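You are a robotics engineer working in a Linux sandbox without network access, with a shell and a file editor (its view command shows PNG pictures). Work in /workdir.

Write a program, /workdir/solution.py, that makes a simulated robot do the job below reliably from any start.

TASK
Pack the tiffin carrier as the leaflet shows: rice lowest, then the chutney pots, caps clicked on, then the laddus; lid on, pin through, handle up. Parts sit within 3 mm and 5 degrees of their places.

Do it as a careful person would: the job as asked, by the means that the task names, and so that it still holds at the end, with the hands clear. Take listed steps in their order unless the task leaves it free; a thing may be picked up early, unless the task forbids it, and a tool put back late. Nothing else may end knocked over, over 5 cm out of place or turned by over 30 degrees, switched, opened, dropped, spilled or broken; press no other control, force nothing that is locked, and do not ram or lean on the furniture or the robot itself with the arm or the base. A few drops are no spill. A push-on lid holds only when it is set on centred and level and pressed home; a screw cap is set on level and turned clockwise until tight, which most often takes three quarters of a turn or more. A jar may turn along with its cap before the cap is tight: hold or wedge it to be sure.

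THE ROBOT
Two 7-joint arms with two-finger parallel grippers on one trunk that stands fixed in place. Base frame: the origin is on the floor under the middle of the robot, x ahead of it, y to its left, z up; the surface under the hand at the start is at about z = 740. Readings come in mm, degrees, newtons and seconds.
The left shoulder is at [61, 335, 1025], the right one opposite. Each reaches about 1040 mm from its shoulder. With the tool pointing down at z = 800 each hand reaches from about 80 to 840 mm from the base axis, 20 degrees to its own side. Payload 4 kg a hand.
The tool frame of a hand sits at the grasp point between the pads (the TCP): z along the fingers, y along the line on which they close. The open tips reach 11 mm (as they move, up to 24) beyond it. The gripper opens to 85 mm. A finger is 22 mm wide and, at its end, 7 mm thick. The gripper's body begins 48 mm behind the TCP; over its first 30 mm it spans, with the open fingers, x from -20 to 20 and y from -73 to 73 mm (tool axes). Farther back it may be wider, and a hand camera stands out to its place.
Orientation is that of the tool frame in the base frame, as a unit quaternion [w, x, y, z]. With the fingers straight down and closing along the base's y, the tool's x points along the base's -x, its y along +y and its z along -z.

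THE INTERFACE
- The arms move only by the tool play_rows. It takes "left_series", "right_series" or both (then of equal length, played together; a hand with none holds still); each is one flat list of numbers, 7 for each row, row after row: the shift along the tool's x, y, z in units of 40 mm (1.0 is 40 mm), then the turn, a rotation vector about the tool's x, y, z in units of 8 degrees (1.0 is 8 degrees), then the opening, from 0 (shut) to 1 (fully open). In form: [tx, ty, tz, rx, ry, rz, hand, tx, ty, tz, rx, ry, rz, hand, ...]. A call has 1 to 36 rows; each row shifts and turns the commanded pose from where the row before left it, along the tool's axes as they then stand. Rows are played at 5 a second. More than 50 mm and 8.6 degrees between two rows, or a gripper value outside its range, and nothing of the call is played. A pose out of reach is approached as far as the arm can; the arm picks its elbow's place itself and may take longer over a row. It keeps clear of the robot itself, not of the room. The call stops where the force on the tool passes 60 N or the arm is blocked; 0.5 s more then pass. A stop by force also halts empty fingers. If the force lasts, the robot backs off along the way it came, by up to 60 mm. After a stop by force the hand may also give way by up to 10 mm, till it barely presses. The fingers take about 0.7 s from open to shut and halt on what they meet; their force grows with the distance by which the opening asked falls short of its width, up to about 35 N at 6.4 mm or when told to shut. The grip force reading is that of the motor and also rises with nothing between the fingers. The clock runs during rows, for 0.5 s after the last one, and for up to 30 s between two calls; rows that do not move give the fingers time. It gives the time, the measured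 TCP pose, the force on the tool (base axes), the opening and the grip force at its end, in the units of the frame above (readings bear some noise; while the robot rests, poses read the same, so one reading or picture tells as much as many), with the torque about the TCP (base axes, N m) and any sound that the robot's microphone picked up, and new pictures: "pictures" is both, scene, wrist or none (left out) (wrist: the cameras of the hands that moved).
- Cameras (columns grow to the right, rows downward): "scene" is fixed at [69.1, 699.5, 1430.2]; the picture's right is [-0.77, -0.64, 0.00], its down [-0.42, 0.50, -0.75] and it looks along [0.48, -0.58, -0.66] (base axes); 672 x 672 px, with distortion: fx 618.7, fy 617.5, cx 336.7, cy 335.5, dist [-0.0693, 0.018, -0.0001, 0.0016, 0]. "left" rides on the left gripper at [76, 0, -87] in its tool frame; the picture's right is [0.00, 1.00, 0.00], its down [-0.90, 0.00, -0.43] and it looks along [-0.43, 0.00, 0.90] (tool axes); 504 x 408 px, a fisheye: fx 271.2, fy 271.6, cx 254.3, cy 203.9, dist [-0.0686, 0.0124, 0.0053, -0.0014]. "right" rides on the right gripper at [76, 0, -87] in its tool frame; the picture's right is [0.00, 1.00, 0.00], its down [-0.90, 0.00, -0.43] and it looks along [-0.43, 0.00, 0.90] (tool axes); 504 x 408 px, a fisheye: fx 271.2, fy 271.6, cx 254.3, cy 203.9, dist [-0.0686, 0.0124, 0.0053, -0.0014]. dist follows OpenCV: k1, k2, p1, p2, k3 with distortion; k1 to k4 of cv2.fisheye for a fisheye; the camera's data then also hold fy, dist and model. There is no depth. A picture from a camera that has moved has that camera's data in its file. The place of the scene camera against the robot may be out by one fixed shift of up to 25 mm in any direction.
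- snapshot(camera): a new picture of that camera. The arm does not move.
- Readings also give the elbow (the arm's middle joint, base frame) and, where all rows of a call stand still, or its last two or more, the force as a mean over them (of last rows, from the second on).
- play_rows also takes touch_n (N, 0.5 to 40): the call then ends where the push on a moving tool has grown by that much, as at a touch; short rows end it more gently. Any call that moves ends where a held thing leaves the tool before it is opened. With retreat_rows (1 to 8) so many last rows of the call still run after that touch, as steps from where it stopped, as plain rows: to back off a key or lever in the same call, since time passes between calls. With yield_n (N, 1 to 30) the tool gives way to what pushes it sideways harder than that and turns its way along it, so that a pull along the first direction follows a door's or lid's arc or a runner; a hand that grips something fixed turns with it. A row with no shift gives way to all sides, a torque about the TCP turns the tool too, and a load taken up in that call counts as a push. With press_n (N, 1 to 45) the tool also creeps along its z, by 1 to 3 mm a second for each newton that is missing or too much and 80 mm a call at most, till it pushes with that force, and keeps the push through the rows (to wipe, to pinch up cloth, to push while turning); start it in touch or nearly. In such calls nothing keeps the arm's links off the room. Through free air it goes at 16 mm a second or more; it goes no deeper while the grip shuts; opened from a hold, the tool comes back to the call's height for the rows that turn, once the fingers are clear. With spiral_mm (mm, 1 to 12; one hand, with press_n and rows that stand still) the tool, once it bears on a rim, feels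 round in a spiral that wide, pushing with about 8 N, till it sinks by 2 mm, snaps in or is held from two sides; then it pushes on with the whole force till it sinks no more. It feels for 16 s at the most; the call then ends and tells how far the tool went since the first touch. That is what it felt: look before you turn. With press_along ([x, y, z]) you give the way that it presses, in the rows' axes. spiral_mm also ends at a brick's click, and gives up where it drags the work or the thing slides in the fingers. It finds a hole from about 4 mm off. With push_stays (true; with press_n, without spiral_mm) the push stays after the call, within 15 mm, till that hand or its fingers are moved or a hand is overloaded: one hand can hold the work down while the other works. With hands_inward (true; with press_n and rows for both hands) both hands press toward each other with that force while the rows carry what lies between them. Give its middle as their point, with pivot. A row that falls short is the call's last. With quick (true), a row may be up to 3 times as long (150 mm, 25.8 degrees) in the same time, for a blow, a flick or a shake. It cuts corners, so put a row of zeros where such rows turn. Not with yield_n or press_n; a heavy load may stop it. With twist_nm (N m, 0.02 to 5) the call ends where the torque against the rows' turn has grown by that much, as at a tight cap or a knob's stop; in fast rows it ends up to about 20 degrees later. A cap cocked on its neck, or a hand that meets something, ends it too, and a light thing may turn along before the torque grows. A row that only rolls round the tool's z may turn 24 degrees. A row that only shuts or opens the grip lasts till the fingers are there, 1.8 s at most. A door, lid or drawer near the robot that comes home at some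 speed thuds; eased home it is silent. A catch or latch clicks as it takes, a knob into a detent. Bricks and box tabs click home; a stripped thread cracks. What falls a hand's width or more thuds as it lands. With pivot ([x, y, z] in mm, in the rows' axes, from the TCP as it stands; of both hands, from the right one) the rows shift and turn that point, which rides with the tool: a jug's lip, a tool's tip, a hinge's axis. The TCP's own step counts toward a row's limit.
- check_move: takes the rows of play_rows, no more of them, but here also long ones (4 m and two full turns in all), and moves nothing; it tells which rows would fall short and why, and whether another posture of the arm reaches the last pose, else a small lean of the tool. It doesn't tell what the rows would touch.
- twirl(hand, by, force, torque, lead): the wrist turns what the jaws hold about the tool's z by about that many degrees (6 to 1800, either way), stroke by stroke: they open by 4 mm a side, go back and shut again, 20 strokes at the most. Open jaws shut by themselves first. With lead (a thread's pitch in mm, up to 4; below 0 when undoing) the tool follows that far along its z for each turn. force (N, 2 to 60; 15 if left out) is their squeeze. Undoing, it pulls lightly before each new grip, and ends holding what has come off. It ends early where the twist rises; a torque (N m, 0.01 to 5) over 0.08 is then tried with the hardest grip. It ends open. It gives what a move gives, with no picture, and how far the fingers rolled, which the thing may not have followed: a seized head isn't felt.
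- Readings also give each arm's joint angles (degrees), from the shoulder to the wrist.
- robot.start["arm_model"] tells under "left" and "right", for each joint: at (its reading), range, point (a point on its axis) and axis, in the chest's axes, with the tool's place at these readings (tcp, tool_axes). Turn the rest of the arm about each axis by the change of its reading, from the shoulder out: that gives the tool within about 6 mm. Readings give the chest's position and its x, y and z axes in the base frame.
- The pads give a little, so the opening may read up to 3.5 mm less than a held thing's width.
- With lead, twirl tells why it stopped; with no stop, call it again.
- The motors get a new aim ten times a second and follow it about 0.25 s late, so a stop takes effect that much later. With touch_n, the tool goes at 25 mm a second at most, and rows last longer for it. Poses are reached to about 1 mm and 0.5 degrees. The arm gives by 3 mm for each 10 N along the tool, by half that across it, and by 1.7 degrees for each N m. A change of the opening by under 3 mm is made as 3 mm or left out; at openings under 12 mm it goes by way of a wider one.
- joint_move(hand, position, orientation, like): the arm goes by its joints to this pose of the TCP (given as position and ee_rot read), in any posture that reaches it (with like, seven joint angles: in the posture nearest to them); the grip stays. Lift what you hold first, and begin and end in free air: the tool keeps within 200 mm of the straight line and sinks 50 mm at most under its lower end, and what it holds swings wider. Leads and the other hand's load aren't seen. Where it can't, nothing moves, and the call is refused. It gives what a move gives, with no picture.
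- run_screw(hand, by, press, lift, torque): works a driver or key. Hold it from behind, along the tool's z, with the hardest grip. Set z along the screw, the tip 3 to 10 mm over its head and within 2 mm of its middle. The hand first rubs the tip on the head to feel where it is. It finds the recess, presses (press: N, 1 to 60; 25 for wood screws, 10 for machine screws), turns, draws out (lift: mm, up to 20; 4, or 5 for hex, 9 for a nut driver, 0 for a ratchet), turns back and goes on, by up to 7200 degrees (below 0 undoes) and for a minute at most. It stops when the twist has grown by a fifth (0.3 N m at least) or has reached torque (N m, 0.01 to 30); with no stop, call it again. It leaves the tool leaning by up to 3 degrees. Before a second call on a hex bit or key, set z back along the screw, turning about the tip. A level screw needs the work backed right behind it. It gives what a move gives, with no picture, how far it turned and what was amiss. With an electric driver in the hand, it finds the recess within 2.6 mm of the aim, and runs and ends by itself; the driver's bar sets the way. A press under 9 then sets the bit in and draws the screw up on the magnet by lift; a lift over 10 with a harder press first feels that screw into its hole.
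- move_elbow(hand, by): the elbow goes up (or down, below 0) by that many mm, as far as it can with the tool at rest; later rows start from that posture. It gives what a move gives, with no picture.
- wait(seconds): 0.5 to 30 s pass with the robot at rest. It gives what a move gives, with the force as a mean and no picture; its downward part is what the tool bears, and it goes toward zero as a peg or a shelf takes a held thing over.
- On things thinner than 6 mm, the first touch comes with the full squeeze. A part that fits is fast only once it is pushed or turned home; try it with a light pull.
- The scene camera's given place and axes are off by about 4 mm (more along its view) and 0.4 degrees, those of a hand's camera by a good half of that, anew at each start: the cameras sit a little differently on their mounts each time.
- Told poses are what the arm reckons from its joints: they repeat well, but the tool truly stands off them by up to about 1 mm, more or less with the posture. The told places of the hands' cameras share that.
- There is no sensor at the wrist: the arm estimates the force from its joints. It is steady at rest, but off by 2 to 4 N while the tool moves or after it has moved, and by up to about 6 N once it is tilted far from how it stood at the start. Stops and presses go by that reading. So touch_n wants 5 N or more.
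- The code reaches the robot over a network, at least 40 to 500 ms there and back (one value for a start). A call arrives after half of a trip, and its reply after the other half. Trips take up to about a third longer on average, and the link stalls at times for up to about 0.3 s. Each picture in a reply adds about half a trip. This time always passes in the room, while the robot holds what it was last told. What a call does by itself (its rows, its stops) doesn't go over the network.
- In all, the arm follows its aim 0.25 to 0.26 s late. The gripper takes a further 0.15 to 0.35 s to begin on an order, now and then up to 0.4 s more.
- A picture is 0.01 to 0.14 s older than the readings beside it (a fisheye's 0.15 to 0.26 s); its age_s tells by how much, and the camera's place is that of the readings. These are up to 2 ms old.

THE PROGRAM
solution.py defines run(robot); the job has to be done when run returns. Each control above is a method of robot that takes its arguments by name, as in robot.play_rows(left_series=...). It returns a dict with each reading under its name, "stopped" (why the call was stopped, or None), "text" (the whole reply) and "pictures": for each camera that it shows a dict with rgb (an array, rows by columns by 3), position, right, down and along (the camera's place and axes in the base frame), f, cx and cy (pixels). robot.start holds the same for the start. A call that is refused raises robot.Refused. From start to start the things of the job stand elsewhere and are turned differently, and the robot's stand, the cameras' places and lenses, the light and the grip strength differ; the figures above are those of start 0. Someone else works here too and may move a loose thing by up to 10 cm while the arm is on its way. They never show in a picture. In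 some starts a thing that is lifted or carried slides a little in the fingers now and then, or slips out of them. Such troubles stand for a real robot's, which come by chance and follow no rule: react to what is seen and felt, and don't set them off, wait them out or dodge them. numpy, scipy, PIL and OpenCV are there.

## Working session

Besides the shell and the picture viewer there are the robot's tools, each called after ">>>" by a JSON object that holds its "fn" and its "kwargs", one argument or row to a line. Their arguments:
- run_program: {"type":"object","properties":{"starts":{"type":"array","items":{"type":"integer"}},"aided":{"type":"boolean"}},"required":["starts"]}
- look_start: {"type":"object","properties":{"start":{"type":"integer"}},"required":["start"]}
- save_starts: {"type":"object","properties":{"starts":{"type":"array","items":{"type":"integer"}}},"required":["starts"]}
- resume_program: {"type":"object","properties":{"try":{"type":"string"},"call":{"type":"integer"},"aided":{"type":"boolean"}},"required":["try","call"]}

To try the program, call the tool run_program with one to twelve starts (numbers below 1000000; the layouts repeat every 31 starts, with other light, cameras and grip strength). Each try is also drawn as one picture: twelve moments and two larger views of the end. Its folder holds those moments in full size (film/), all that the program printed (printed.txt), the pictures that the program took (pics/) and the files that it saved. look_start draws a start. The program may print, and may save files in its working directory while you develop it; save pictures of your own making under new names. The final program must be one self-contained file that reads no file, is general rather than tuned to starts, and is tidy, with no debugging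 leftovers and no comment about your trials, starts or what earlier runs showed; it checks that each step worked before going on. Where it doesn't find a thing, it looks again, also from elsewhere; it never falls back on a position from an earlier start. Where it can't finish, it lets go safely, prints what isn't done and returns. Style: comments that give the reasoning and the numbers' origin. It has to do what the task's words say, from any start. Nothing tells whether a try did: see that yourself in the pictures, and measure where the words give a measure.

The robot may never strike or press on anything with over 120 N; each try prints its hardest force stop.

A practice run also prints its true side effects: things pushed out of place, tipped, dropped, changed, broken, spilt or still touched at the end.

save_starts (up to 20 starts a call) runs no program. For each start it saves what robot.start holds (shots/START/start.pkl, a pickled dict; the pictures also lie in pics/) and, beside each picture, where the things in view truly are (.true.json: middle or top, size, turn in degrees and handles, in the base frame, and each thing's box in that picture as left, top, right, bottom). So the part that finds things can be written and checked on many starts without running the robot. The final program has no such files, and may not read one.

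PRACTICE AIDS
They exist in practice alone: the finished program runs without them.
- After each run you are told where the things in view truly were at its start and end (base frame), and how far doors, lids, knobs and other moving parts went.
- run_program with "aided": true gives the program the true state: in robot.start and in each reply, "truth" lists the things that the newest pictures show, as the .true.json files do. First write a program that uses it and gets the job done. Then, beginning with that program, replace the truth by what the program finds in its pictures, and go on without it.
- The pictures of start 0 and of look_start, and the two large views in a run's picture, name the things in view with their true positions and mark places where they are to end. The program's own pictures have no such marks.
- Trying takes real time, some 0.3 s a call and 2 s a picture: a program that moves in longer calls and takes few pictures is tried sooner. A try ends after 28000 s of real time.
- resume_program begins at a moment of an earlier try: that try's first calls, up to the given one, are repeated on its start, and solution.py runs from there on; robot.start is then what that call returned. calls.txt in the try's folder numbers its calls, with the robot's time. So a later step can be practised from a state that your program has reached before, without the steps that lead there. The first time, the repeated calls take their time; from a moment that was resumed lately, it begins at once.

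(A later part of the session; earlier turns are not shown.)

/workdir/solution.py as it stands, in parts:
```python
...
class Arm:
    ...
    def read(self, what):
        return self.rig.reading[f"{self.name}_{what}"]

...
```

```bash
cd /workdir/dev && wc -l s*.py dbg.py && python -c "import ast;ast.parse(open('/workdir/solution.py').read())" && cat mk2.sh
```

```text
   196 s1.py
   163 s1_old.py
   216 s2.py
   139 s2_old.py
   266 s3.py
   143 s3_old.py
   284 s4.py
   270 s5.py
   506 s6.py
   413 s6_024.py
    13 show.py
    45 sim.py
   105 dbg.py
  2759 total
#!/bin/bash
cd /workdir/dev; cat "$@" > /workdir/solution.py
```

```bash
cd /workdir/dev && cat s1.py s2.py
```

```text
"""Packs the tiffin carrier in the leaflet's order.

Lengths are in mm, angles in degrees. "Frame axes" have their origin on the
table under the middle of the carrier's frame, x through the two uprights and
y towards the side on which the handle lies folded.
"""
from collections import Counter, namedtuple
from functools import cached_property, lru_cache, partial
from itertools import combinations, product

import cv2
import numpy as np
from scipy.optimize import least_squares
from scipy.spatial.distance import cdist
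from scipy.spatial.transform import Rotation

TABLE = 740.0
X, Y, Z = np.eye(3)


class Trouble(Exception):
    """A step could not be done."""


class Slip(Trouble):
    """A held thing has left the fingers."""


# ---------------------------------------------------------------- geometry

def unit(v):
    v = np.asarray(v, float)
    return v / (np.linalg.norm(v, axis=-1, keepdims=True) + 1e-12)


def turn(axis, degrees):
    return cv2.Rodrigues(np.radians(degrees) * np.asarray(axis, float))[0]


def turn_vector(matrix):
    return np.degrees(Rotation.from_matrix(matrix).as_rotvec())


def angle_between(a, b):
    return float(np.degrees(np.arccos(np.clip(np.dot(a, b), -1, 1))))


def heading(v):
    return float(np.degrees(np.arctan2(v[1], v[0])))


def polar(radius, degrees, z=0.0):
    a = np.radians(degrees)
    return np.stack(np.broadcast_arrays(radius * np.cos(a), radius * np.sin(a), z), -1).astype(float)


def wrap(degrees):
    return (degrees + 180.0) % 360.0 - 180.0


def flat(v):
    return np.asarray(v, float) * (1, 1, 0)


def apart(a, b):
    """Distance as seen from above."""
    return float(np.hypot(a[0] - b[0], a[1] - b[1]))


def at_height(p, z):
    return np.array([p[0], p[1], z], float)


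class Pose:
    """A place p and axes R (columns)."""

    def __init__(self, p, R=np.eye(3)):
        self.p, self.R = np.array(p, float), np.array(R, float)

    @property
    def yaw(self):
        return heading(self.R[:, 0])

    def out(self, local):
        return np.asarray(local, float) @ self.R.T + self.p

    def into(self, points):
        return (np.asarray(points, float) - self.p) @ self.R

    def __matmul__(self, other):
        return Pose(self.out(other.p), self.R @ other.R)

    def inverse(self):
        return Pose(-self.p @ self.R, self.R.T)

    def moved(self, shift):
        return Pose(self.p + shift, self.R)

    def lifted_to(self, z):
        return Pose(at_height(self.p, z), self.R)


def standing(p, yaw=0.0):
    return Pose(p, turn(Z, yaw))


DOWN = np.diag([-1.0, 1.0, -1.0])  # the tool pointing down, its camera on the -x side


def pointing_down(yaw, lean=0.0):
    """Tool axes with the camera on the side opposite to `yaw`.

    A positive lean tips the fingers about their closing line towards `yaw`,
    so the pads stay upright and the wrist goes over to the camera's side.
    """
    return turn(Z, yaw) @ turn(Y, -lean) @ DOWN


def yaw_and_tilt(R):
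    """Splits tool axes into turn(Z, yaw) @ turn(tilt) @ DOWN, with a level tilt vector."""
    tilt = unit((R[1, 2], -R[0, 2], 0)) * angle_between(R[:, 2], -Z)
    yaw = heading(-(turn(tilt, -1) @ R)[:, 0])
    return yaw, turn(Z, -yaw) @ tilt


# ------------------------------------------------------------ hand's shape

def tip_reach(width):
    """How far the finger tips stand beyond the TCP: 11 mm open, 24 mm shut.

    Each finger swings on a 57 mm link, which is upright at an opening of 10 mm.
    """
    return -32.6 + np.sqrt(57.15 ** 2 - (width / 2 - 5.1) ** 2)


def tips_at(point, R, width):
    """The tool's pose that has the middle of the finger tips at the point."""
    return Pose(point - R[:, 2] * tip_reach(width), R)


@lru_cache(None)
def hand_blocks(width):
    """The hand as blocks in tool axes, each its middle and three half edges.

    The sizes were measured in pictures of one hand taken by the other.
    """
    w, tip = width / 2, tip_reach(width)
    boxes = [((0, w + 3.5, tip - 18.75), (11, 3.5, 18.75)),  # pad
             ((0, w + 9.5, tip - 21), (8, 2.5, 17)),         # its backing
             ((0, 0, -62), (19, 32, 14)),                    # palm
             ((0, 0, -86), (19, 42, 14)),
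             ((-44, 0, -103), (12, 17, 19)),                 # block opposite the camera
             ((83, 0, -99), (18, 16, 17)),                   # camera
             ((56, 0, -153), (20, 46, 13))]                  # housing above it
    blocks = [np.vstack([middle, np.diag(half)]) for middle, half in boxes]
    joint, knuckle = np.array([0, w + 7.6, tip - 43.7]), np.array([0, w + 26, tip - 51])
    crank = np.array([0, np.interp(width, (0, 17, 47, 85), (52.5, 56, 61, 64.5)),
                      np.interp(width, (0, 17, 47, 85), (-61, -65, -74, -86))])
    for a, b, half in (((0, 12.7, -80), joint, 19.5), (joint, knuckle, 13.5), (knuckle, crank, 13.5)):
        along = unit(b - a)  # the finger's links are 13 mm thick
        blocks.append(np.array([(a + b) / 2, half * X, (b - a) / 2 + 4 * along, 6.5 * np.cross(X, along)]))
    return blocks + [b * (1, -1, 1) for b in blocks if b[0, 1] > 0]


@lru_cache(None)
def hand_balls(width):
    """The hand as rows of x, y, z and a radius: its blocks' surfaces, and the wrist."""
    balls = [(0, 0, -z, 39) for z in range(135, 290, 25)]
    for block in hand_blocks(width):
        steps = [np.linspace(-1, 1, 2 + int(np.linalg.norm(half) / 6)) for half in block[1:]]
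        balls += [(*(block[0] + np.dot(s, block[1:])), 0) for s in product(*steps) if np.abs(s).max() == 1]
    return np.array(balls)


def placed(pose, balls):
    return np.column_stack([pose.out(balls[:, :3]), balls[:, 3]])


def clearance(balls, obstacles):
    """The least gap, up to 20, between balls and obstacles.

    An obstacle is made of upright posts: rows of x, y, the top's height and a radius.
    """
    least, low = 20.0, balls[:, 2] - balls[:, 3]
    for posts in obstacles:
        middle = posts[:, :2].mean(0)
        extent = (np.linalg.norm(posts[:, :2] - middle, axis=1) + posts[:, 3]).max() + least
        near = balls[(low < posts[:, 2].max() + least)
                     & (np.linalg.norm(balls[:, :2] - middle, axis=1) - balls[:, 3] < extent)]
        if len(near):
            side, over = cdist(near[:, :2], posts[:, :2]) - posts[:, 3], near[:, 2:3] - posts[:, 2]
            gaps = np.where((side > 0) & (over > 0), np.sqrt(side * side + over * over), np.maximum(side, over))
            least = min(least, (gaps - near[:, 3:]).min())
    return float(least)


# -------------------------------------------------------------------- arms

UPPER_ARM, FOREARM, WRIST_TO_TCP = 420.8, 314.3, 309.2  # from the arm model's joint points
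ROW_MM, ROW_DEGREES, FULL_OPENING = 40.0, 8.0, 85.0     # units of play_rows
CRUISE = TABLE + 280  # here a held tier, 53 mm under the TCP, passes 20 mm over the frame


class Arm:
    """One arm, moved along straight legs with its elbow up."""

    def __init__(self, rig, name):
        self.rig, self.name = rig, name
        self.side = 1 if name == "left" else -1
        chest = np.array(rig.reading["chest position"], float)
        first, second = rig.reading["arm_model"][name]["point"][:2]
        self.shoulder = chest + at_height(first, second[2])
        self.opening = FULL_OPENING  # as commanded
        self.cruise = CRUISE         # the height at which it crosses the table
        self.pivot = np.zeros(3)     # the point, in tool axes, that keeps to straight lines
        self.mount, self.mount_error = None, np.zeros(6)
        self.parking = self.station(40 * self.side, 400, 1130, -90 * self.side)

    def read(self, what):
        return self.rig.reading[f"{self.name}_{what}"]

    @property
    def pose(self):
        w, x, y, z = self.read("ee_rot")
        return Pose(self.read("position"), Rotation.from_quat([x, y, z, w]).as_matrix())

    @property
    def width(self):
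        return float(self.read("grip_width"))

    def station(self, bearing, far, z, roll=0.0, lean=0.0):
        """A pose as seen from the shoulder; at a roll of 0 the camera is on the far side."""
        return Pose(at_height(self.shoulder + polar(far, bearing), z), pointing_down(bearing + 180 + roll, lean))

    def posture(self, pose):
        """The elbow-up posture for a pose."""
        to_wrist = pose.p - WRIST_TO_TCP * pose.R[:, 2] - self.shoulder
        far = np.linalg.norm(to_wrist)
        d = min(max(far, 150), UPPER_ARM + FOREARM - 1)
        pitch = np.arccos(to_wrist[2] / far) - np.arccos((UPPER_ARM ** 2 + d * d - FOREARM ** 2) / (2 * UPPER_ARM * d))
        upper = unit(flat(to_wrist)) * np.sin(pitch) + Z * np.cos(pitch)
        fore = unit(to_wrist * d / far - UPPER_ARM * upper)
        return dict(far=far, bearing=heading(to_wrist), pitch=np.degrees(pitch), fore=fore,
                    elbow=angle_between(upper, fore), wrist=angle_between(fore, pose.R[:, 2]),
                    roll=-heading(fore @ pose.R))

    def reach(self, pose):
        """Margin, roughly in degrees, to a straight elbow and to the end of joint 6."""
        q = self.posture(pose)
        return min((722 - q["far"]) / 2, 110 - q["wrist"])

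    def ease(self, pose):
        """Margin to all limits of the arm; a pose can be used from 0 up."""
        q = self.posture(pose)
        return min(self.reach(pose), (q["far"] - 300) / 2, q["wrist"] - 18,
                   156 - abs(q["roll"]), 80 - abs(self.side * q["bearing"] - 20))

    def drawn_in(self, pose):
        """The pose, drawn towards the shoulder as far as the arm's reach asks."""
        inward = unit(flat(self.shoulder - pose.p))
        for _ in range(12):
            margin = self.reach(pose)
            if margin > -0.2:
                break
            pose = pose.moved(inward * (0.5 - 2.2 * margin))
        return pose

    def balls(self, pose, width):
        """Hand, wrist joint and forearm at a pose, for `clearance`."""
        wrist = pose.p - WRIST_TO_TCP * pose.R[:, 2]
        forearm = wrist - np.outer((0, 50, 100, 150), self.posture(pose)["fore"])
        return np.vstack([placed(pose, hand_balls(round(width))), np.column_stack([forearm, np.full(4, 55)])])

    def wound(self, pose):
        """The pose's yaw and tilt, the yaw counted so that joint 7 needn't cross its stop.

        The stop lies where the camera points back along the forearm.
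        """
        q, (yaw, tilt) = self.posture(pose), yaw_and_tilt(pose.R)
        near = q["bearing"] + 180 - q["roll"]
        return np.array([near + wrap(yaw - near), *tilt])

    def legs(self, stops, step):
        """Poses through the stops, one for a row, with a gentle start and end of each leg.

        The tilt turns along with the yaw, which keeps a load level.
        """
        poses = []
        for a, b in zip(stops, stops[1:]):
            first, change = self.wound(a), self.wound(b) - self.wound(a)
            if abs(wrap(change[0])) < 10:
                change[0] = wrap(change[0])
            start, way = a.out(self.pivot), b.out(self.pivot) - a.out(self.pivot)
            count = int(np.ceil(max(np.linalg.norm(way) / step, np.linalg.norm(change) / 7.5, 1e-6)))
            for share in np.cumsum([0.5] + [1.0] * (count - 1) + [0.5]) / count:
                yaw, *tilt = first + share * change
                R = turn(Z, yaw) @ turn(tilt, 1) @ DOWN
                poses.append(Pose(start + share * way - R @ self.pivot, R))
        return poses

    def ascent(self, pose, slant=False, top=0.0):
        """Poses from this one up to a height, upright or slanting with the tool, drawn in to stay in reach."""
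        back = slant * flat(pose.R[:, 2]) / pose.R[2, 2]
        rise = max((top or self.cruise) - pose.p[2], 0)
        heights = [h for h in (5, 15, *range(35, 300, 25)) if h < rise - 4] + [rise]
        return [pose] + [self.drawn_in(pose.moved(h * Z + max(h - 15, 0) * back)) for h in heights]

    def crossing(self, start, goal):
        return [self.drawn_in(p) for p in self.legs([start, goal], 36)[:-1]] + [goal]

    def play(self, poses, opening=None, still=0, **options):
        """Plays the poses, one a row. Returns whether that ended at a touch.

        Rows are counted from the measured pose, which takes out the arm's sag.
        """
        if opening is not None:
            self.opening = float(np.clip(opening, 0, FULL_OPENING))
        poses = list(poses)
        poses += [poses[-1] if poses else self.pose] * still
        while poses:
            here, series = self.pose, []
            while poses and len(series) < 36 * 7:
                step = here.inverse() @ poses[0]
                row = np.concatenate([step.p / ROW_MM, turn_vector(step.R) / ROW_DEGREES])
                length = max(np.linalg.norm(row[:3]) / 1.2, np.linalg.norm(row[3:]) / 1.05)
                if length > 1:  # more than a row may take
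                    row /= np.ceil(length)
                    here = here @ Pose(row[:3] * ROW_MM, turn(row[3:], ROW_DEGREES))
                else:
                    here = poses.pop(0)
                series += [*map(float, row), self.opening / FULL_OPENING]
            reply = self.rig.call("play_rows", **{f"{self.name}_series": series}, **options)
            if reply["stopped"] and "touch_n" in options and "as was asked" in reply["stopped"]:
                return True
            if reply["stopped"] or "out of reach" in reply["text"]:
                why = reply["stopped"] or "out of reach"
                raise (Slip if "left the tool" in why else Trouble)(f"the {self.name} arm was stopped: {why}")
        return False

    def move(self, *stops, step=40.0, **options):
        return self.play(self.legs([self.pose, *stops], step), **options)

    def feel(self, goal, step):
        """Moves until something is met, and returns whether it was.

        The force reading wanders by up to 4 N, so a touch must come twice at one place.
        """
        last = None
        while self.move(goal, step=step, touch_n=6, still=2):
            if last is not None and np.linalg.norm(self.pose.p - last) < 2:
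                return True
            last = self.pose.p
        return False

    def travel(self, *stops, top=0.0, **options):
        """Rises, crosses to the first stop and goes on through the others.

        Two still rows end it, as a picture is up to 0.26 s older than its readings.
        """
        up = self.ascent(self.pose, top=top)
        self.play(up[1:] + self.crossing(up[-1], stops[0]) + list(stops[1:]), still=2, **options)
        # The arm spreads each roll over its joints, which swings the elbow aside; joint 3 shows how far.
        _, pitch, swing = self.read("joint angles")[:3]
        if abs(swing) > 25 and pitch > 10:
            self.rig.call("move_elbow", hand=self.name, by=150)

    def grip(self, opening):
        """Sets the opening. A thing that is lost as the fingers close still lies between them, so they close again."""
        try:
            self.play([], opening, still=3)
        except Slip:
            self.play([], opening, still=5)

    def park(self):
        """Rises from any posture and goes by the joints into the elbow-up one, beside the work."""
        up = self.ascent(self.pose, top=self.cruise + 40)
        near = at_height(self.shoulder + 400 * unit(flat(up[-1].p - self.shoulder)), 1110)
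        self.play(up[1:] + self.legs([up[-1], Pose(near, up[-1].R)], 40))
        q = self.posture(self.parking)
        like = [-self.side * q["bearing"], q["pitch"], 0, q["elbow"], 0, q["wrist"], self.side * q["roll"]]
        x, y, z, w = Rotation.from_matrix(self.parking.R).as_quat()
        self.rig.call("joint_move", hand=self.name, position=[float(v) for v in self.parking.p],
                      orientation=[float(v) for v in (w, x, y, z)], like=[float(v) for v in like])

    def viewpoint(self, point, R, z=0.0):
        """The pose that has the camera above the point, as far as the arm reaches."""
        return self.drawn_in(Pose(at_height(point - R @ self.mount, z or self.cruise), R))

    def look(self):
        picture = self.rig.call("snapshot", camera=self.name)["pictures"][self.name]
        if self.mount is None:
            self.mount = self.pose.into(picture["position"])
        return View(picture, self.pose, self.width, self.mount, self.mount_error)


class Rig:
    """The robot and its latest readings."""

    def __init__(self, robot):
        self.robot, self.reading = robot, dict(robot.start)
        self.left, self.right = Arm(self, "left"), Arm(self, "right")
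        self.arms = (self.right, self.left)

    def call(self, control, **arguments):
        try:
            reply = getattr(self.robot, control)(**arguments)
        except self.robot.Refused as refusal:
            raise Trouble(f"{control} was refused: {refusal}") from None
        self.reading.update(reply)
        return reply
```

```bash
cd /workdir/dev && sed -n 1,420p s6.py
```

```text
# ---------------------------------------------------------------- carrying

# Where else the pin's tip may truly be, as mm (down, aside); a hole leaves it 2 mm of play. Its weight turns it down.
PIN_SEARCH = ((0, 0), (3, 0), (0, 2.5), (0, -2.5), (-3, 0), (6, 0), (3, 2.5), (3, -2.5), (9, 0))


class Carry:
    """One thing's way in one hand, from its stand to its place."""

    def __init__(self, scene, stand):
        self.scene, self.source = scene, stand
        self.arm, self.thing, self.hold = stand[:3]
        self.top = scene.top(self.thing)
        self.in_hand = None            # the thing's pose in tool axes, while it is held
        self.taken = self.bias = None  # that pose as the fingers closed, and how a picture differed from it then
        self.left_at = None            # the tool's pose as it let go in the frame

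    def way_up(self, tool, slant=False):
        return self.arm.ascent(tool, slant, self.top)

    def rise(self, slant=False):
        self.arm.play(self.way_up(self.arm.pose, slant)[1:], still=2)

    def lower(self, way):
        """Goes down a way up, feeling for anything that has come into it."""
        for stop in way[::-1]:
            if self.arm.feel(stop, 5):
                raise Trouble(f"something is in the way of the {self.thing.name}")

    def sight(self, by, least=1.0):
        """Corrects the thing's pose by a picture, whose edges need only have a share `least` of their usual strength."""
        view, thing = self.arm.look(), self.thing
        if thing.in_view(view) and not thing.refit([view], by) and thing.strength < least * thing.sure:
            raise Trouble(f"the {thing.name} is no longer where it was")
        return view

    def take(self):
        """Someone may move the thing at any time, so it is looked at from the top, halfway and between the fingers."""
        arm, thing, slant = self.arm, self.thing, self.source.slant
        thing.pose = self.source.pose

        def way():
            return self.way_up(thing.pose @ self.hold.tool, slant)

        arm.travel(way()[-1], opening=self.hold.opening)
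        self.scene.check_around(thing, self.sight(10))
        try:
            arm.play(way()[:3:-1], still=2)
            self.sight(4)
            self.lower([way()[0], way()[2]] if slant else way()[:1])
            self.sight(3, least=0.6)  # the hand shades it
            self.close()
        finally:
            self.rise(slant)

    def squeeze(self):
        arm, hold = self.arm, self.hold
        if self.thing.shape == "laddu":
            # A laddu dents from 7 N on. Asking for 1.4 mm less than its width gives about 4 N.
            arm.grip(40)
            while arm.read("finger_force") < 2.5 and arm.opening > 34:
                asked = min(arm.width - 1.4, arm.opening - 0.5)
                arm.grip(46)  # the opening only follows changes of over 3 mm
                arm.grip(asked)
        else:
            # 4 mm short of a thing's width gives some 20 N, 7 mm the full 35 N.
            arm.grip(hold.width - (4 if self.thing.shape == "pot" else 7.5))
        if not self.grips() or arm.width > hold.width + 3:
            arm.grip(hold.opening)
            raise Trouble(f"the fingers missed the {self.thing.name}")

    def grips(self):
        """Whether something keeps the fingers from the opening asked; free ones read up to 0.5 mm over it."""
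        return self.arm.width > self.arm.opening + (0.8 if self.thing.shape == "laddu" else 1.8)

    def close(self):
        seen, planned = self.arm.pose.inverse() @ self.thing.pose, self.hold.tool.inverse()
        self.squeeze()
        # The jaws centre a thing along their closing line, and a tier's wall across it too; the rest is as it was seen.
        self.in_hand = self.taken = planned.moved((seen.p - planned.p) * (self.thing.shape != "tier", 0, 1))
        self.bias = self.in_hand.inverse() @ self.seen_in_hand(self.arm.look(), 4)
        self.arm.pivot = self.in_hand.out(PIN_TIP / 2 * X * (self.thing.shape == "pin"))

    def release(self):
        self.arm.grip(self.hold.release)
        self.in_hand, self.arm.pivot = None, np.zeros(3)

    def seen_in_hand(self, view, by):
        """The load's pose in tool axes. Things slide straight up or down in the fingers, and the pin also turns."""
        thing = self.thing
        outline, border = thing.outline, thing.kind.border
        if thing.shape == "pot":  # from so near, the chutney's own edge could pass for the rim
            outline, border = np.vstack([outline, ring(21, 20, 48)]), None
        freedoms = shifts(by, Z) + turns(by, view.tool.R[:, 1]) * (thing.shape == "pin")
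        return view.tool.inverse() @ fit_outline(outline, border, view.tool @ self.in_hand, [view], freedoms)[0]

    def look(self):
        """A picture past the load, whose pose in the fingers is checked first."""
        view, thing = self.arm.look(), self.thing
        if not self.grips():
            raise Slip(f"the {thing.name} has left the hand")
        if thing.shape != "frame":
            seen = self.seen_in_hand(view, 18) @ self.bias.inverse()
            if self.slid(seen, self.in_hand) > 2.5:  # less is within the picture's error
                self.in_hand = seen
            foot = thing.underside()[:, :3] * 1.05
            view.hide(view.tool.out(self.in_hand.out(np.vstack([foot, foot + thing.kind.height * Z]))))
        thing.pose = view.tool @ self.in_hand
        return view

    @staticmethod
    def slid(a, b):
        """How far two poses of the load differ, in mm or degrees."""
        return max(np.linalg.norm(a.p - b.p), angle_between(a.R[:, 0], b.R[:, 0]))

    def set_down(self, goal, early):
        """Lowers the load until it bears. Returns whether that is no more than `early` mm above the goal."""
        arm = self.arm
        if self.thing.shape == "laddu":  # its light hold would slide before a touch is felt
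            arm.feel(goal.moved(0.5 * Z), 3)
        elif not arm.feel(goal.moved(-20 * Z), 2):
            raise Trouble(f"the {self.thing.name} finds nothing to stand on")
        return arm.pose.p[2] - goal.p[2] < early

    def leave(self, stand):
        """Puts the load down on the table."""
        arm = self.arm

        def way():
            return self.way_up(stand.pose @ self.in_hand.inverse(), stand.slant)

        arm.travel(way()[-1], top=self.top)
        self.look()
        try:
            arm.play(way()[:3:-1])
            self.lower(way()[3:4])
            self.look()
            if not self.set_down(way()[0], 22):
                raise Trouble(f"something is in the way of the {self.thing.name}")
            self.release()
            self.thing.pose = stand.pose
        finally:
            self.rise(stand.slant)

    def sight_frame(self, R):
        """Looks at the frame from above. The load hides too much of it to tell its turn anew."""
        arm, frame = self.arm, self.scene.frame
        arm.travel(arm.viewpoint(frame.pose.p, frame.pose.R @ R, self.top), top=self.top)
        view = self.look()
        if not frame.fit([view], shifts(10, X, Y)):
            raise Trouble("the frame is no longer where it was")
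        self.check_hold()
        return view

    def check_hold(self):
        """The fittings leave no room for a load that has slid far; it has to be taken anew."""
        if self.slid(self.in_hand, self.taken) > 7:
            raise Trouble(f"the {self.thing.name} has slid in the fingers")

    def pack(self, fitting, pot=None):
        """Lowers the load to its place in the frame, a cap onto its pot. Returns that place, in frame axes."""
        arm, frame, place = self.arm, self.scene.frame, fitting.place

        def goal():
            return frame.pose @ place.moved(miss) @ self.in_hand.inverse()

        # A load that lands on a rim, 5 mm (a cap 7 mm) too high, is tried again a little to each side.
        for miss in (0 * X, *polar(1.5, heading(place.p) + np.array([180, 60, 300]))):
            view = self.sight_frame(place.R @ self.in_hand.R.T)
            seen = pot and frame.holds(pot, place.p - CAP_SEAT * Z, view)
            if seen is not None:
                place = Pose(at_height(seen, place.p[2]), place.R)
            arm.move(goal().moved(fitting.entry), step=30, still=2)
            try:
                self.lower([goal().moved(25 * Z)])
                self.look()
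                self.check_hold()
                self.lower([goal().moved(10 * Z)])
                if self.set_down(goal(), 5 if pot else 3.2):
                    if pot:
                        self.press()
                    self.left_at = arm.pose
                    self.release()
                    return place.p
            finally:
                self.rise()
        raise Trouble(f"the {self.thing.name} does not come to rest at its height")

    def nudge(self, shift):
        """Takes the packed thing again as it was left, and moves it by a few mm."""
        arm, goal = self.arm, self.left_at.moved(shift)
        arm.travel(arm.drawn_in(self.left_at.lifted_to(CRUISE)), opening=self.hold.release)
        arm.move(self.left_at.moved(max(TABLE + FRAME_TOP + 40 - self.left_at.p[2], 20) * Z))
        try:
            self.lower([self.left_at])
            self.squeeze()
            arm.move(self.left_at.moved(2 * Z), goal.moved(2 * Z), step=2)
            self.set_down(goal, 3)
            self.left_at = arm.pose
        finally:
            self.release()
            self.rise()

    def press(self):
        """Presses the cap until it clicks."""
        arm = self.arm
        # The arm gives twice as much along the tool as across it: this way of creeping pushes straight down.
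        along, resting = unit((-Z @ arm.pose.R) * (0.5, 0.5, 1)), arm.read("force")[2]
        for force in (12, 22, 30, 38, 45):
            arm.play([], still=8, press_n=force, press_along=[float(v) for v in along])
            clicked = "snap" in arm.rig.reading["text"]
            if clicked:
                break
        for _ in range(3):
            push = arm.read("force")[2] - resting
            if push > 3:
                arm.move(arm.pose.moved(-0.28 * push * arm.pose.R @ along), step=4)
        if not clicked:
            raise Trouble("the cap does not click")

    def thread(self, fitting):
        """Pushes the pin through both uprights. Returns its place, in frame axes."""
        arm, frame, place = self.arm, self.scene.frame, fitting.place

        def goal(tip):
            return frame.pose @ place.moved((tip + PIN_TIP - place.p[0]) * X) @ self.in_hand.inverse()

        def strain():
            return np.array([arm.read("force") @ frame.pose.R[:, 0], frame.tipping(arm.look())])

        def goes_to(tip, free):
            """A pin that misses a hole tips the carrier, with some 5 N and by a degree for each 3 mm."""
            now = arm.pose.out(self.in_hand.out(PIN_TIP * X))
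            arm.move(arm.pose.moved(frame.pose.out((tip, 0, HOLE_Z)) - now), step=3, still=3)
            return np.all(strain() - free < (3, 2.3))

        def passes(hole, beyond):
            held = self.in_hand
            for down, aside in PIN_SEARCH:
                self.in_hand = held @ Pose(0 * X, turn((0, down, aside), np.degrees(1 / PIN_TIP)))
                arm.move(goal(hole + 7), step=6, still=3)
                free = strain()
                if all(goes_to(hole - depth, free) for depth in beyond):
                    return True
            return False

        self.sight_frame(place.R @ self.in_hand.R.T)
        arm.travel(*self.way_up(goal(UPRIGHT_X + 14))[::-1], top=self.top)
        try:
            self.look()
            self.check_hold()
            if not (passes(UPRIGHT_X, (12, 24)) and passes(-UPRIGHT_X, (12, 22))):
                raise Trouble("the pin does not find its holes")
            arm.move(goal(place.p[0] - PIN_TIP), step=4, still=2)
        except Trouble:
            arm.move(goal(UPRIGHT_X + 14), step=8)
            raise
        self.release()
        arm.move(arm.pose.moved(-50 * arm.pose.R[:, 2]), step=15)
        return place.p


# --------------------------------------------------------------------- job

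# Bearing, distance, roll and lean of the views over the table; the rolled ones help to calibrate.
SURVEY = ((22, 380, 0, -20), (22, 600, 0, -20), (-18, 600, 0, -20), (-18, 380, 0, -20), (0, 500, 100, 0), (0, 500, -100, 0))


class Job:
    def __init__(self, robot):
        self.rig = Rig(robot)
        self.arms = list(self.rig.arms)
        self.scene = self.carry = self.active = None
        self.done, self.setbacks, self.finished = 0, 0, False
        self.packed, self.offset = {}, np.zeros(3)  # as seen, in frame axes: the things by slot, and the top tier

    def use(self, arm):
        """Only one arm is over the table at a time; with None, neither is."""
        if self.active not in (None, arm):
            self.active.park()
        self.active = arm
        return arm

    def sweep(self, arm, stations, skew):
        views = []
        for bearing, far, roll, lean in stations:
            pose = arm.station((bearing + skew) * arm.side, far + 2 * skew, arm.cruise + 20, roll * arm.side, lean)
            self.use(arm).travel(arm.drawn_in(pose), opening=FULL_OPENING)
            views.append(arm.look())
        return views

    def survey(self):
        """Finds all that is left to pack, looking again from other places if something is missing."""
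        wanted = Counter(["frame"] + [step.name for step in STEPS[self.done:]])
        stacked = sum(KINDS[step.name].radius > 50 for step in STEPS[:self.done])
        for skew in (0, 9, -9):
            self.use(None)
            views = {arm: self.sweep(arm, SURVEY, skew) for arm in self.arms[::-1]}
            table = TableMap(sum(views.values(), []))
            for arm in self.arms:
                outer = [(62, far, 0, -20) for far in (600, 380)
                         if table.on_table[table.cells(arm.station(62 * arm.side, far, 0).p)]]
                views[arm] += self.sweep(arm, outer, skew)
            if self.scene is None:
                errors = {arm: calibrate(views[arm]) for arm in self.arms}
                views = {arm: views[arm] for arm in self.arms if errors[arm] is not None}
            table = TableMap(sum(views.values(), []))
            things = find_things(table, wanted, stacked, self.scene.frame.raised if self.scene else FOLDED)
            missing = wanted - Counter(thing.name for thing in things)
            if not missing:
                break
        else:
            self.setbacks += 3
            raise Trouble("not found: " + ", ".join(missing))
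        first, self.arms = self.scene is None, [arm for arm in self.arms if arm in views]
        self.scene = Scene(table, things, self.arms, self.setbacks)
        for arm in self.arms if first else ():
            error = calibrate(views[arm] + self.low_views(arm))
            arm.mount_error = errors[arm] if error is None else error
        self.use(None)

    def low_views(self, arm):
        """Two views from close over free table, which tell the camera's shift from its turn."""
        for spot in self.scene.free_poses(Thing("tier", standing(Z)), arm):
            outward = spot.p - arm.shoulder
            ways = [arm.ascent(arm.station(heading(outward), apart(spot.p, arm.shoulder), TABLE + 110, roll))
                    for roll in (-90, 90)]
            if all(arm.ease(way[0]) > 1 and clearance(arm.balls(way[0], FULL_OPENING), self.scene.obstacles()) > 19
                   for way in ways):
                return [self.use(arm).travel(*way[::-1]) or arm.look() for way in ways]
        return []

    def overview(self, arm):
        """A picture from above the frame, with an upright on either side and the fingers out of the way."""
        frame = self.scene.frame
        poses = [arm.viewpoint(frame.pose.p, pointing_down(frame.pose.yaw + yaw, lean))
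                 for lean in (-20, -10, 0, 10) for yaw in (270, 90, 240, 300, 60, 120)]
        misses = [apart(pose.out(arm.mount), frame.pose.p) + 999 * (arm.ease(pose) < -1) for pose in poses]
        self.use(arm).travel(poses[np.argmin(np.maximum(misses, 30))], opening=FULL_OPENING)
        view = arm.look()
        if self.done == len(STEPS):
            frame.find_handle(view)
        if not frame.refit([view], 6):
            raise Trouble("the frame is no longer where it was")
        return view

    def take(self, stand):
        self.use(stand.arm)
        self.carry = Carry(self.scene, stand)
        self.carry.take()
        return self.carry

    def set_aside(self, thing, kept=(), then=None):
        way = self.scene.way_aside(thing, kept, then)
        if way:
            self.take(way[0]).leave(way[1])
        return bool(way)

    def lay_pin_flat(self, pin):
        arm = self.use(min(self.arms, key=lambda a: apart(a.shoulder, pin.pose.p)))
        R = pointing_down(heading(arm.shoulder - pin.pose.p), -20)
        # Its height shows only in views from both sides.
        pin.locate([arm.travel(arm.viewpoint(pin.pose.out((80, side, 0)), R)) or arm.look() for side in (-110, 110, 0)])
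        if not (self.set_aside(pin, then=len(STEPS) - 1) or self.set_aside(pin)):
            raise Trouble("the pin can't be reached")

    def prepare(self):
        """Lays the pin flat, and puts the empty frame where the hands can work in it."""
        scene = self.scene
        if self.done == 0 and not scene.suits(scene.frame.pose, 0, 1.5):
            scene.goal = scene.frame_goal(0)
        for pin in [t for t in scene.loose if t.shape == "pin" and not t.is_flat]:
            self.lay_pin_flat(pin)
        while scene.goal:
            for thing in scene.in_the_way(scene.goal.p):
                if not self.set_aside(thing):
                    raise Trouble(f"the {thing.name} is in the way")
            take, leave = scene.frame_way(scene.goal)
            self.take(take).leave(leave)
            self.overview(take.arm)
            if abs(wrap(leave.pose.yaw - scene.goal.yaw)) < 1:
                scene.goal = None

    def plan(self):
        """A stand and a fitting for the step. A thing out of reach or hemmed in is first put elsewhere."""
        scene = self.scene
        for _ in range(4):
            things = [t for t in scene.loose if t.name == STEPS[self.done].name]
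            things.sort(key=lambda t: apart(t.pose.p, scene.frame.pose.p), reverse=True)
            way = scene.direct_way(self.done, [(t, t.pose) for t in things])
            if way:
                return way
            others = sorted((t for t in scene.loose if t not in things),
                            key=lambda t: apart(t.pose.p, things[0].pose.p) - t.kind.radius)
            if not (any(self.set_aside(t, then=self.done) for t in things)
                    or any(self.set_aside(t, kept=[np.array([(*things[0].pose.p, 130)])]) for t in others[:3])):
                break
        raise Trouble(f"the {STEPS[self.done].name} can't be brought to its place")

    def step(self):
        stand, fitting = self.plan()
        thing, frame, place = stand.thing, self.scene.frame, STEPS[self.done].place
        # The aim lies halfway between the leaflet's place in the frame and that in the tier below.
        aim, slot = place + self.offset / 2 * (thing.shape != "pin"), round(heading(place))
        pot, seen = self.packed[slot] if thing.shape == "cap" else (None, aim)
        fitting = fitting._replace(place=Pose(at_height(seen, place[2]), fitting.place.R))
        if thing.shape == "pin":
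            self.overview(stand.arm)
        carry = self.take(stand)
        seen = carry.thread(fitting) if thing.shape == "pin" else carry.pack(fitting, pot)
        self.done += 1
        self.scene.loose.remove(thing)
        self.scene.fresh, self.packed[slot] = False, (thing, seen)
        self.setbacks = self.scene.setbacks = 0
        if thing.kind.radius > 50:
            frame.stack(frame.stacked + 1)
        # A pot shifts again under its cap, so only the cap's place counts.
        near_enough = {"pot": 2.5, "pin": np.inf}.get(thing.shape, 1.3)
```

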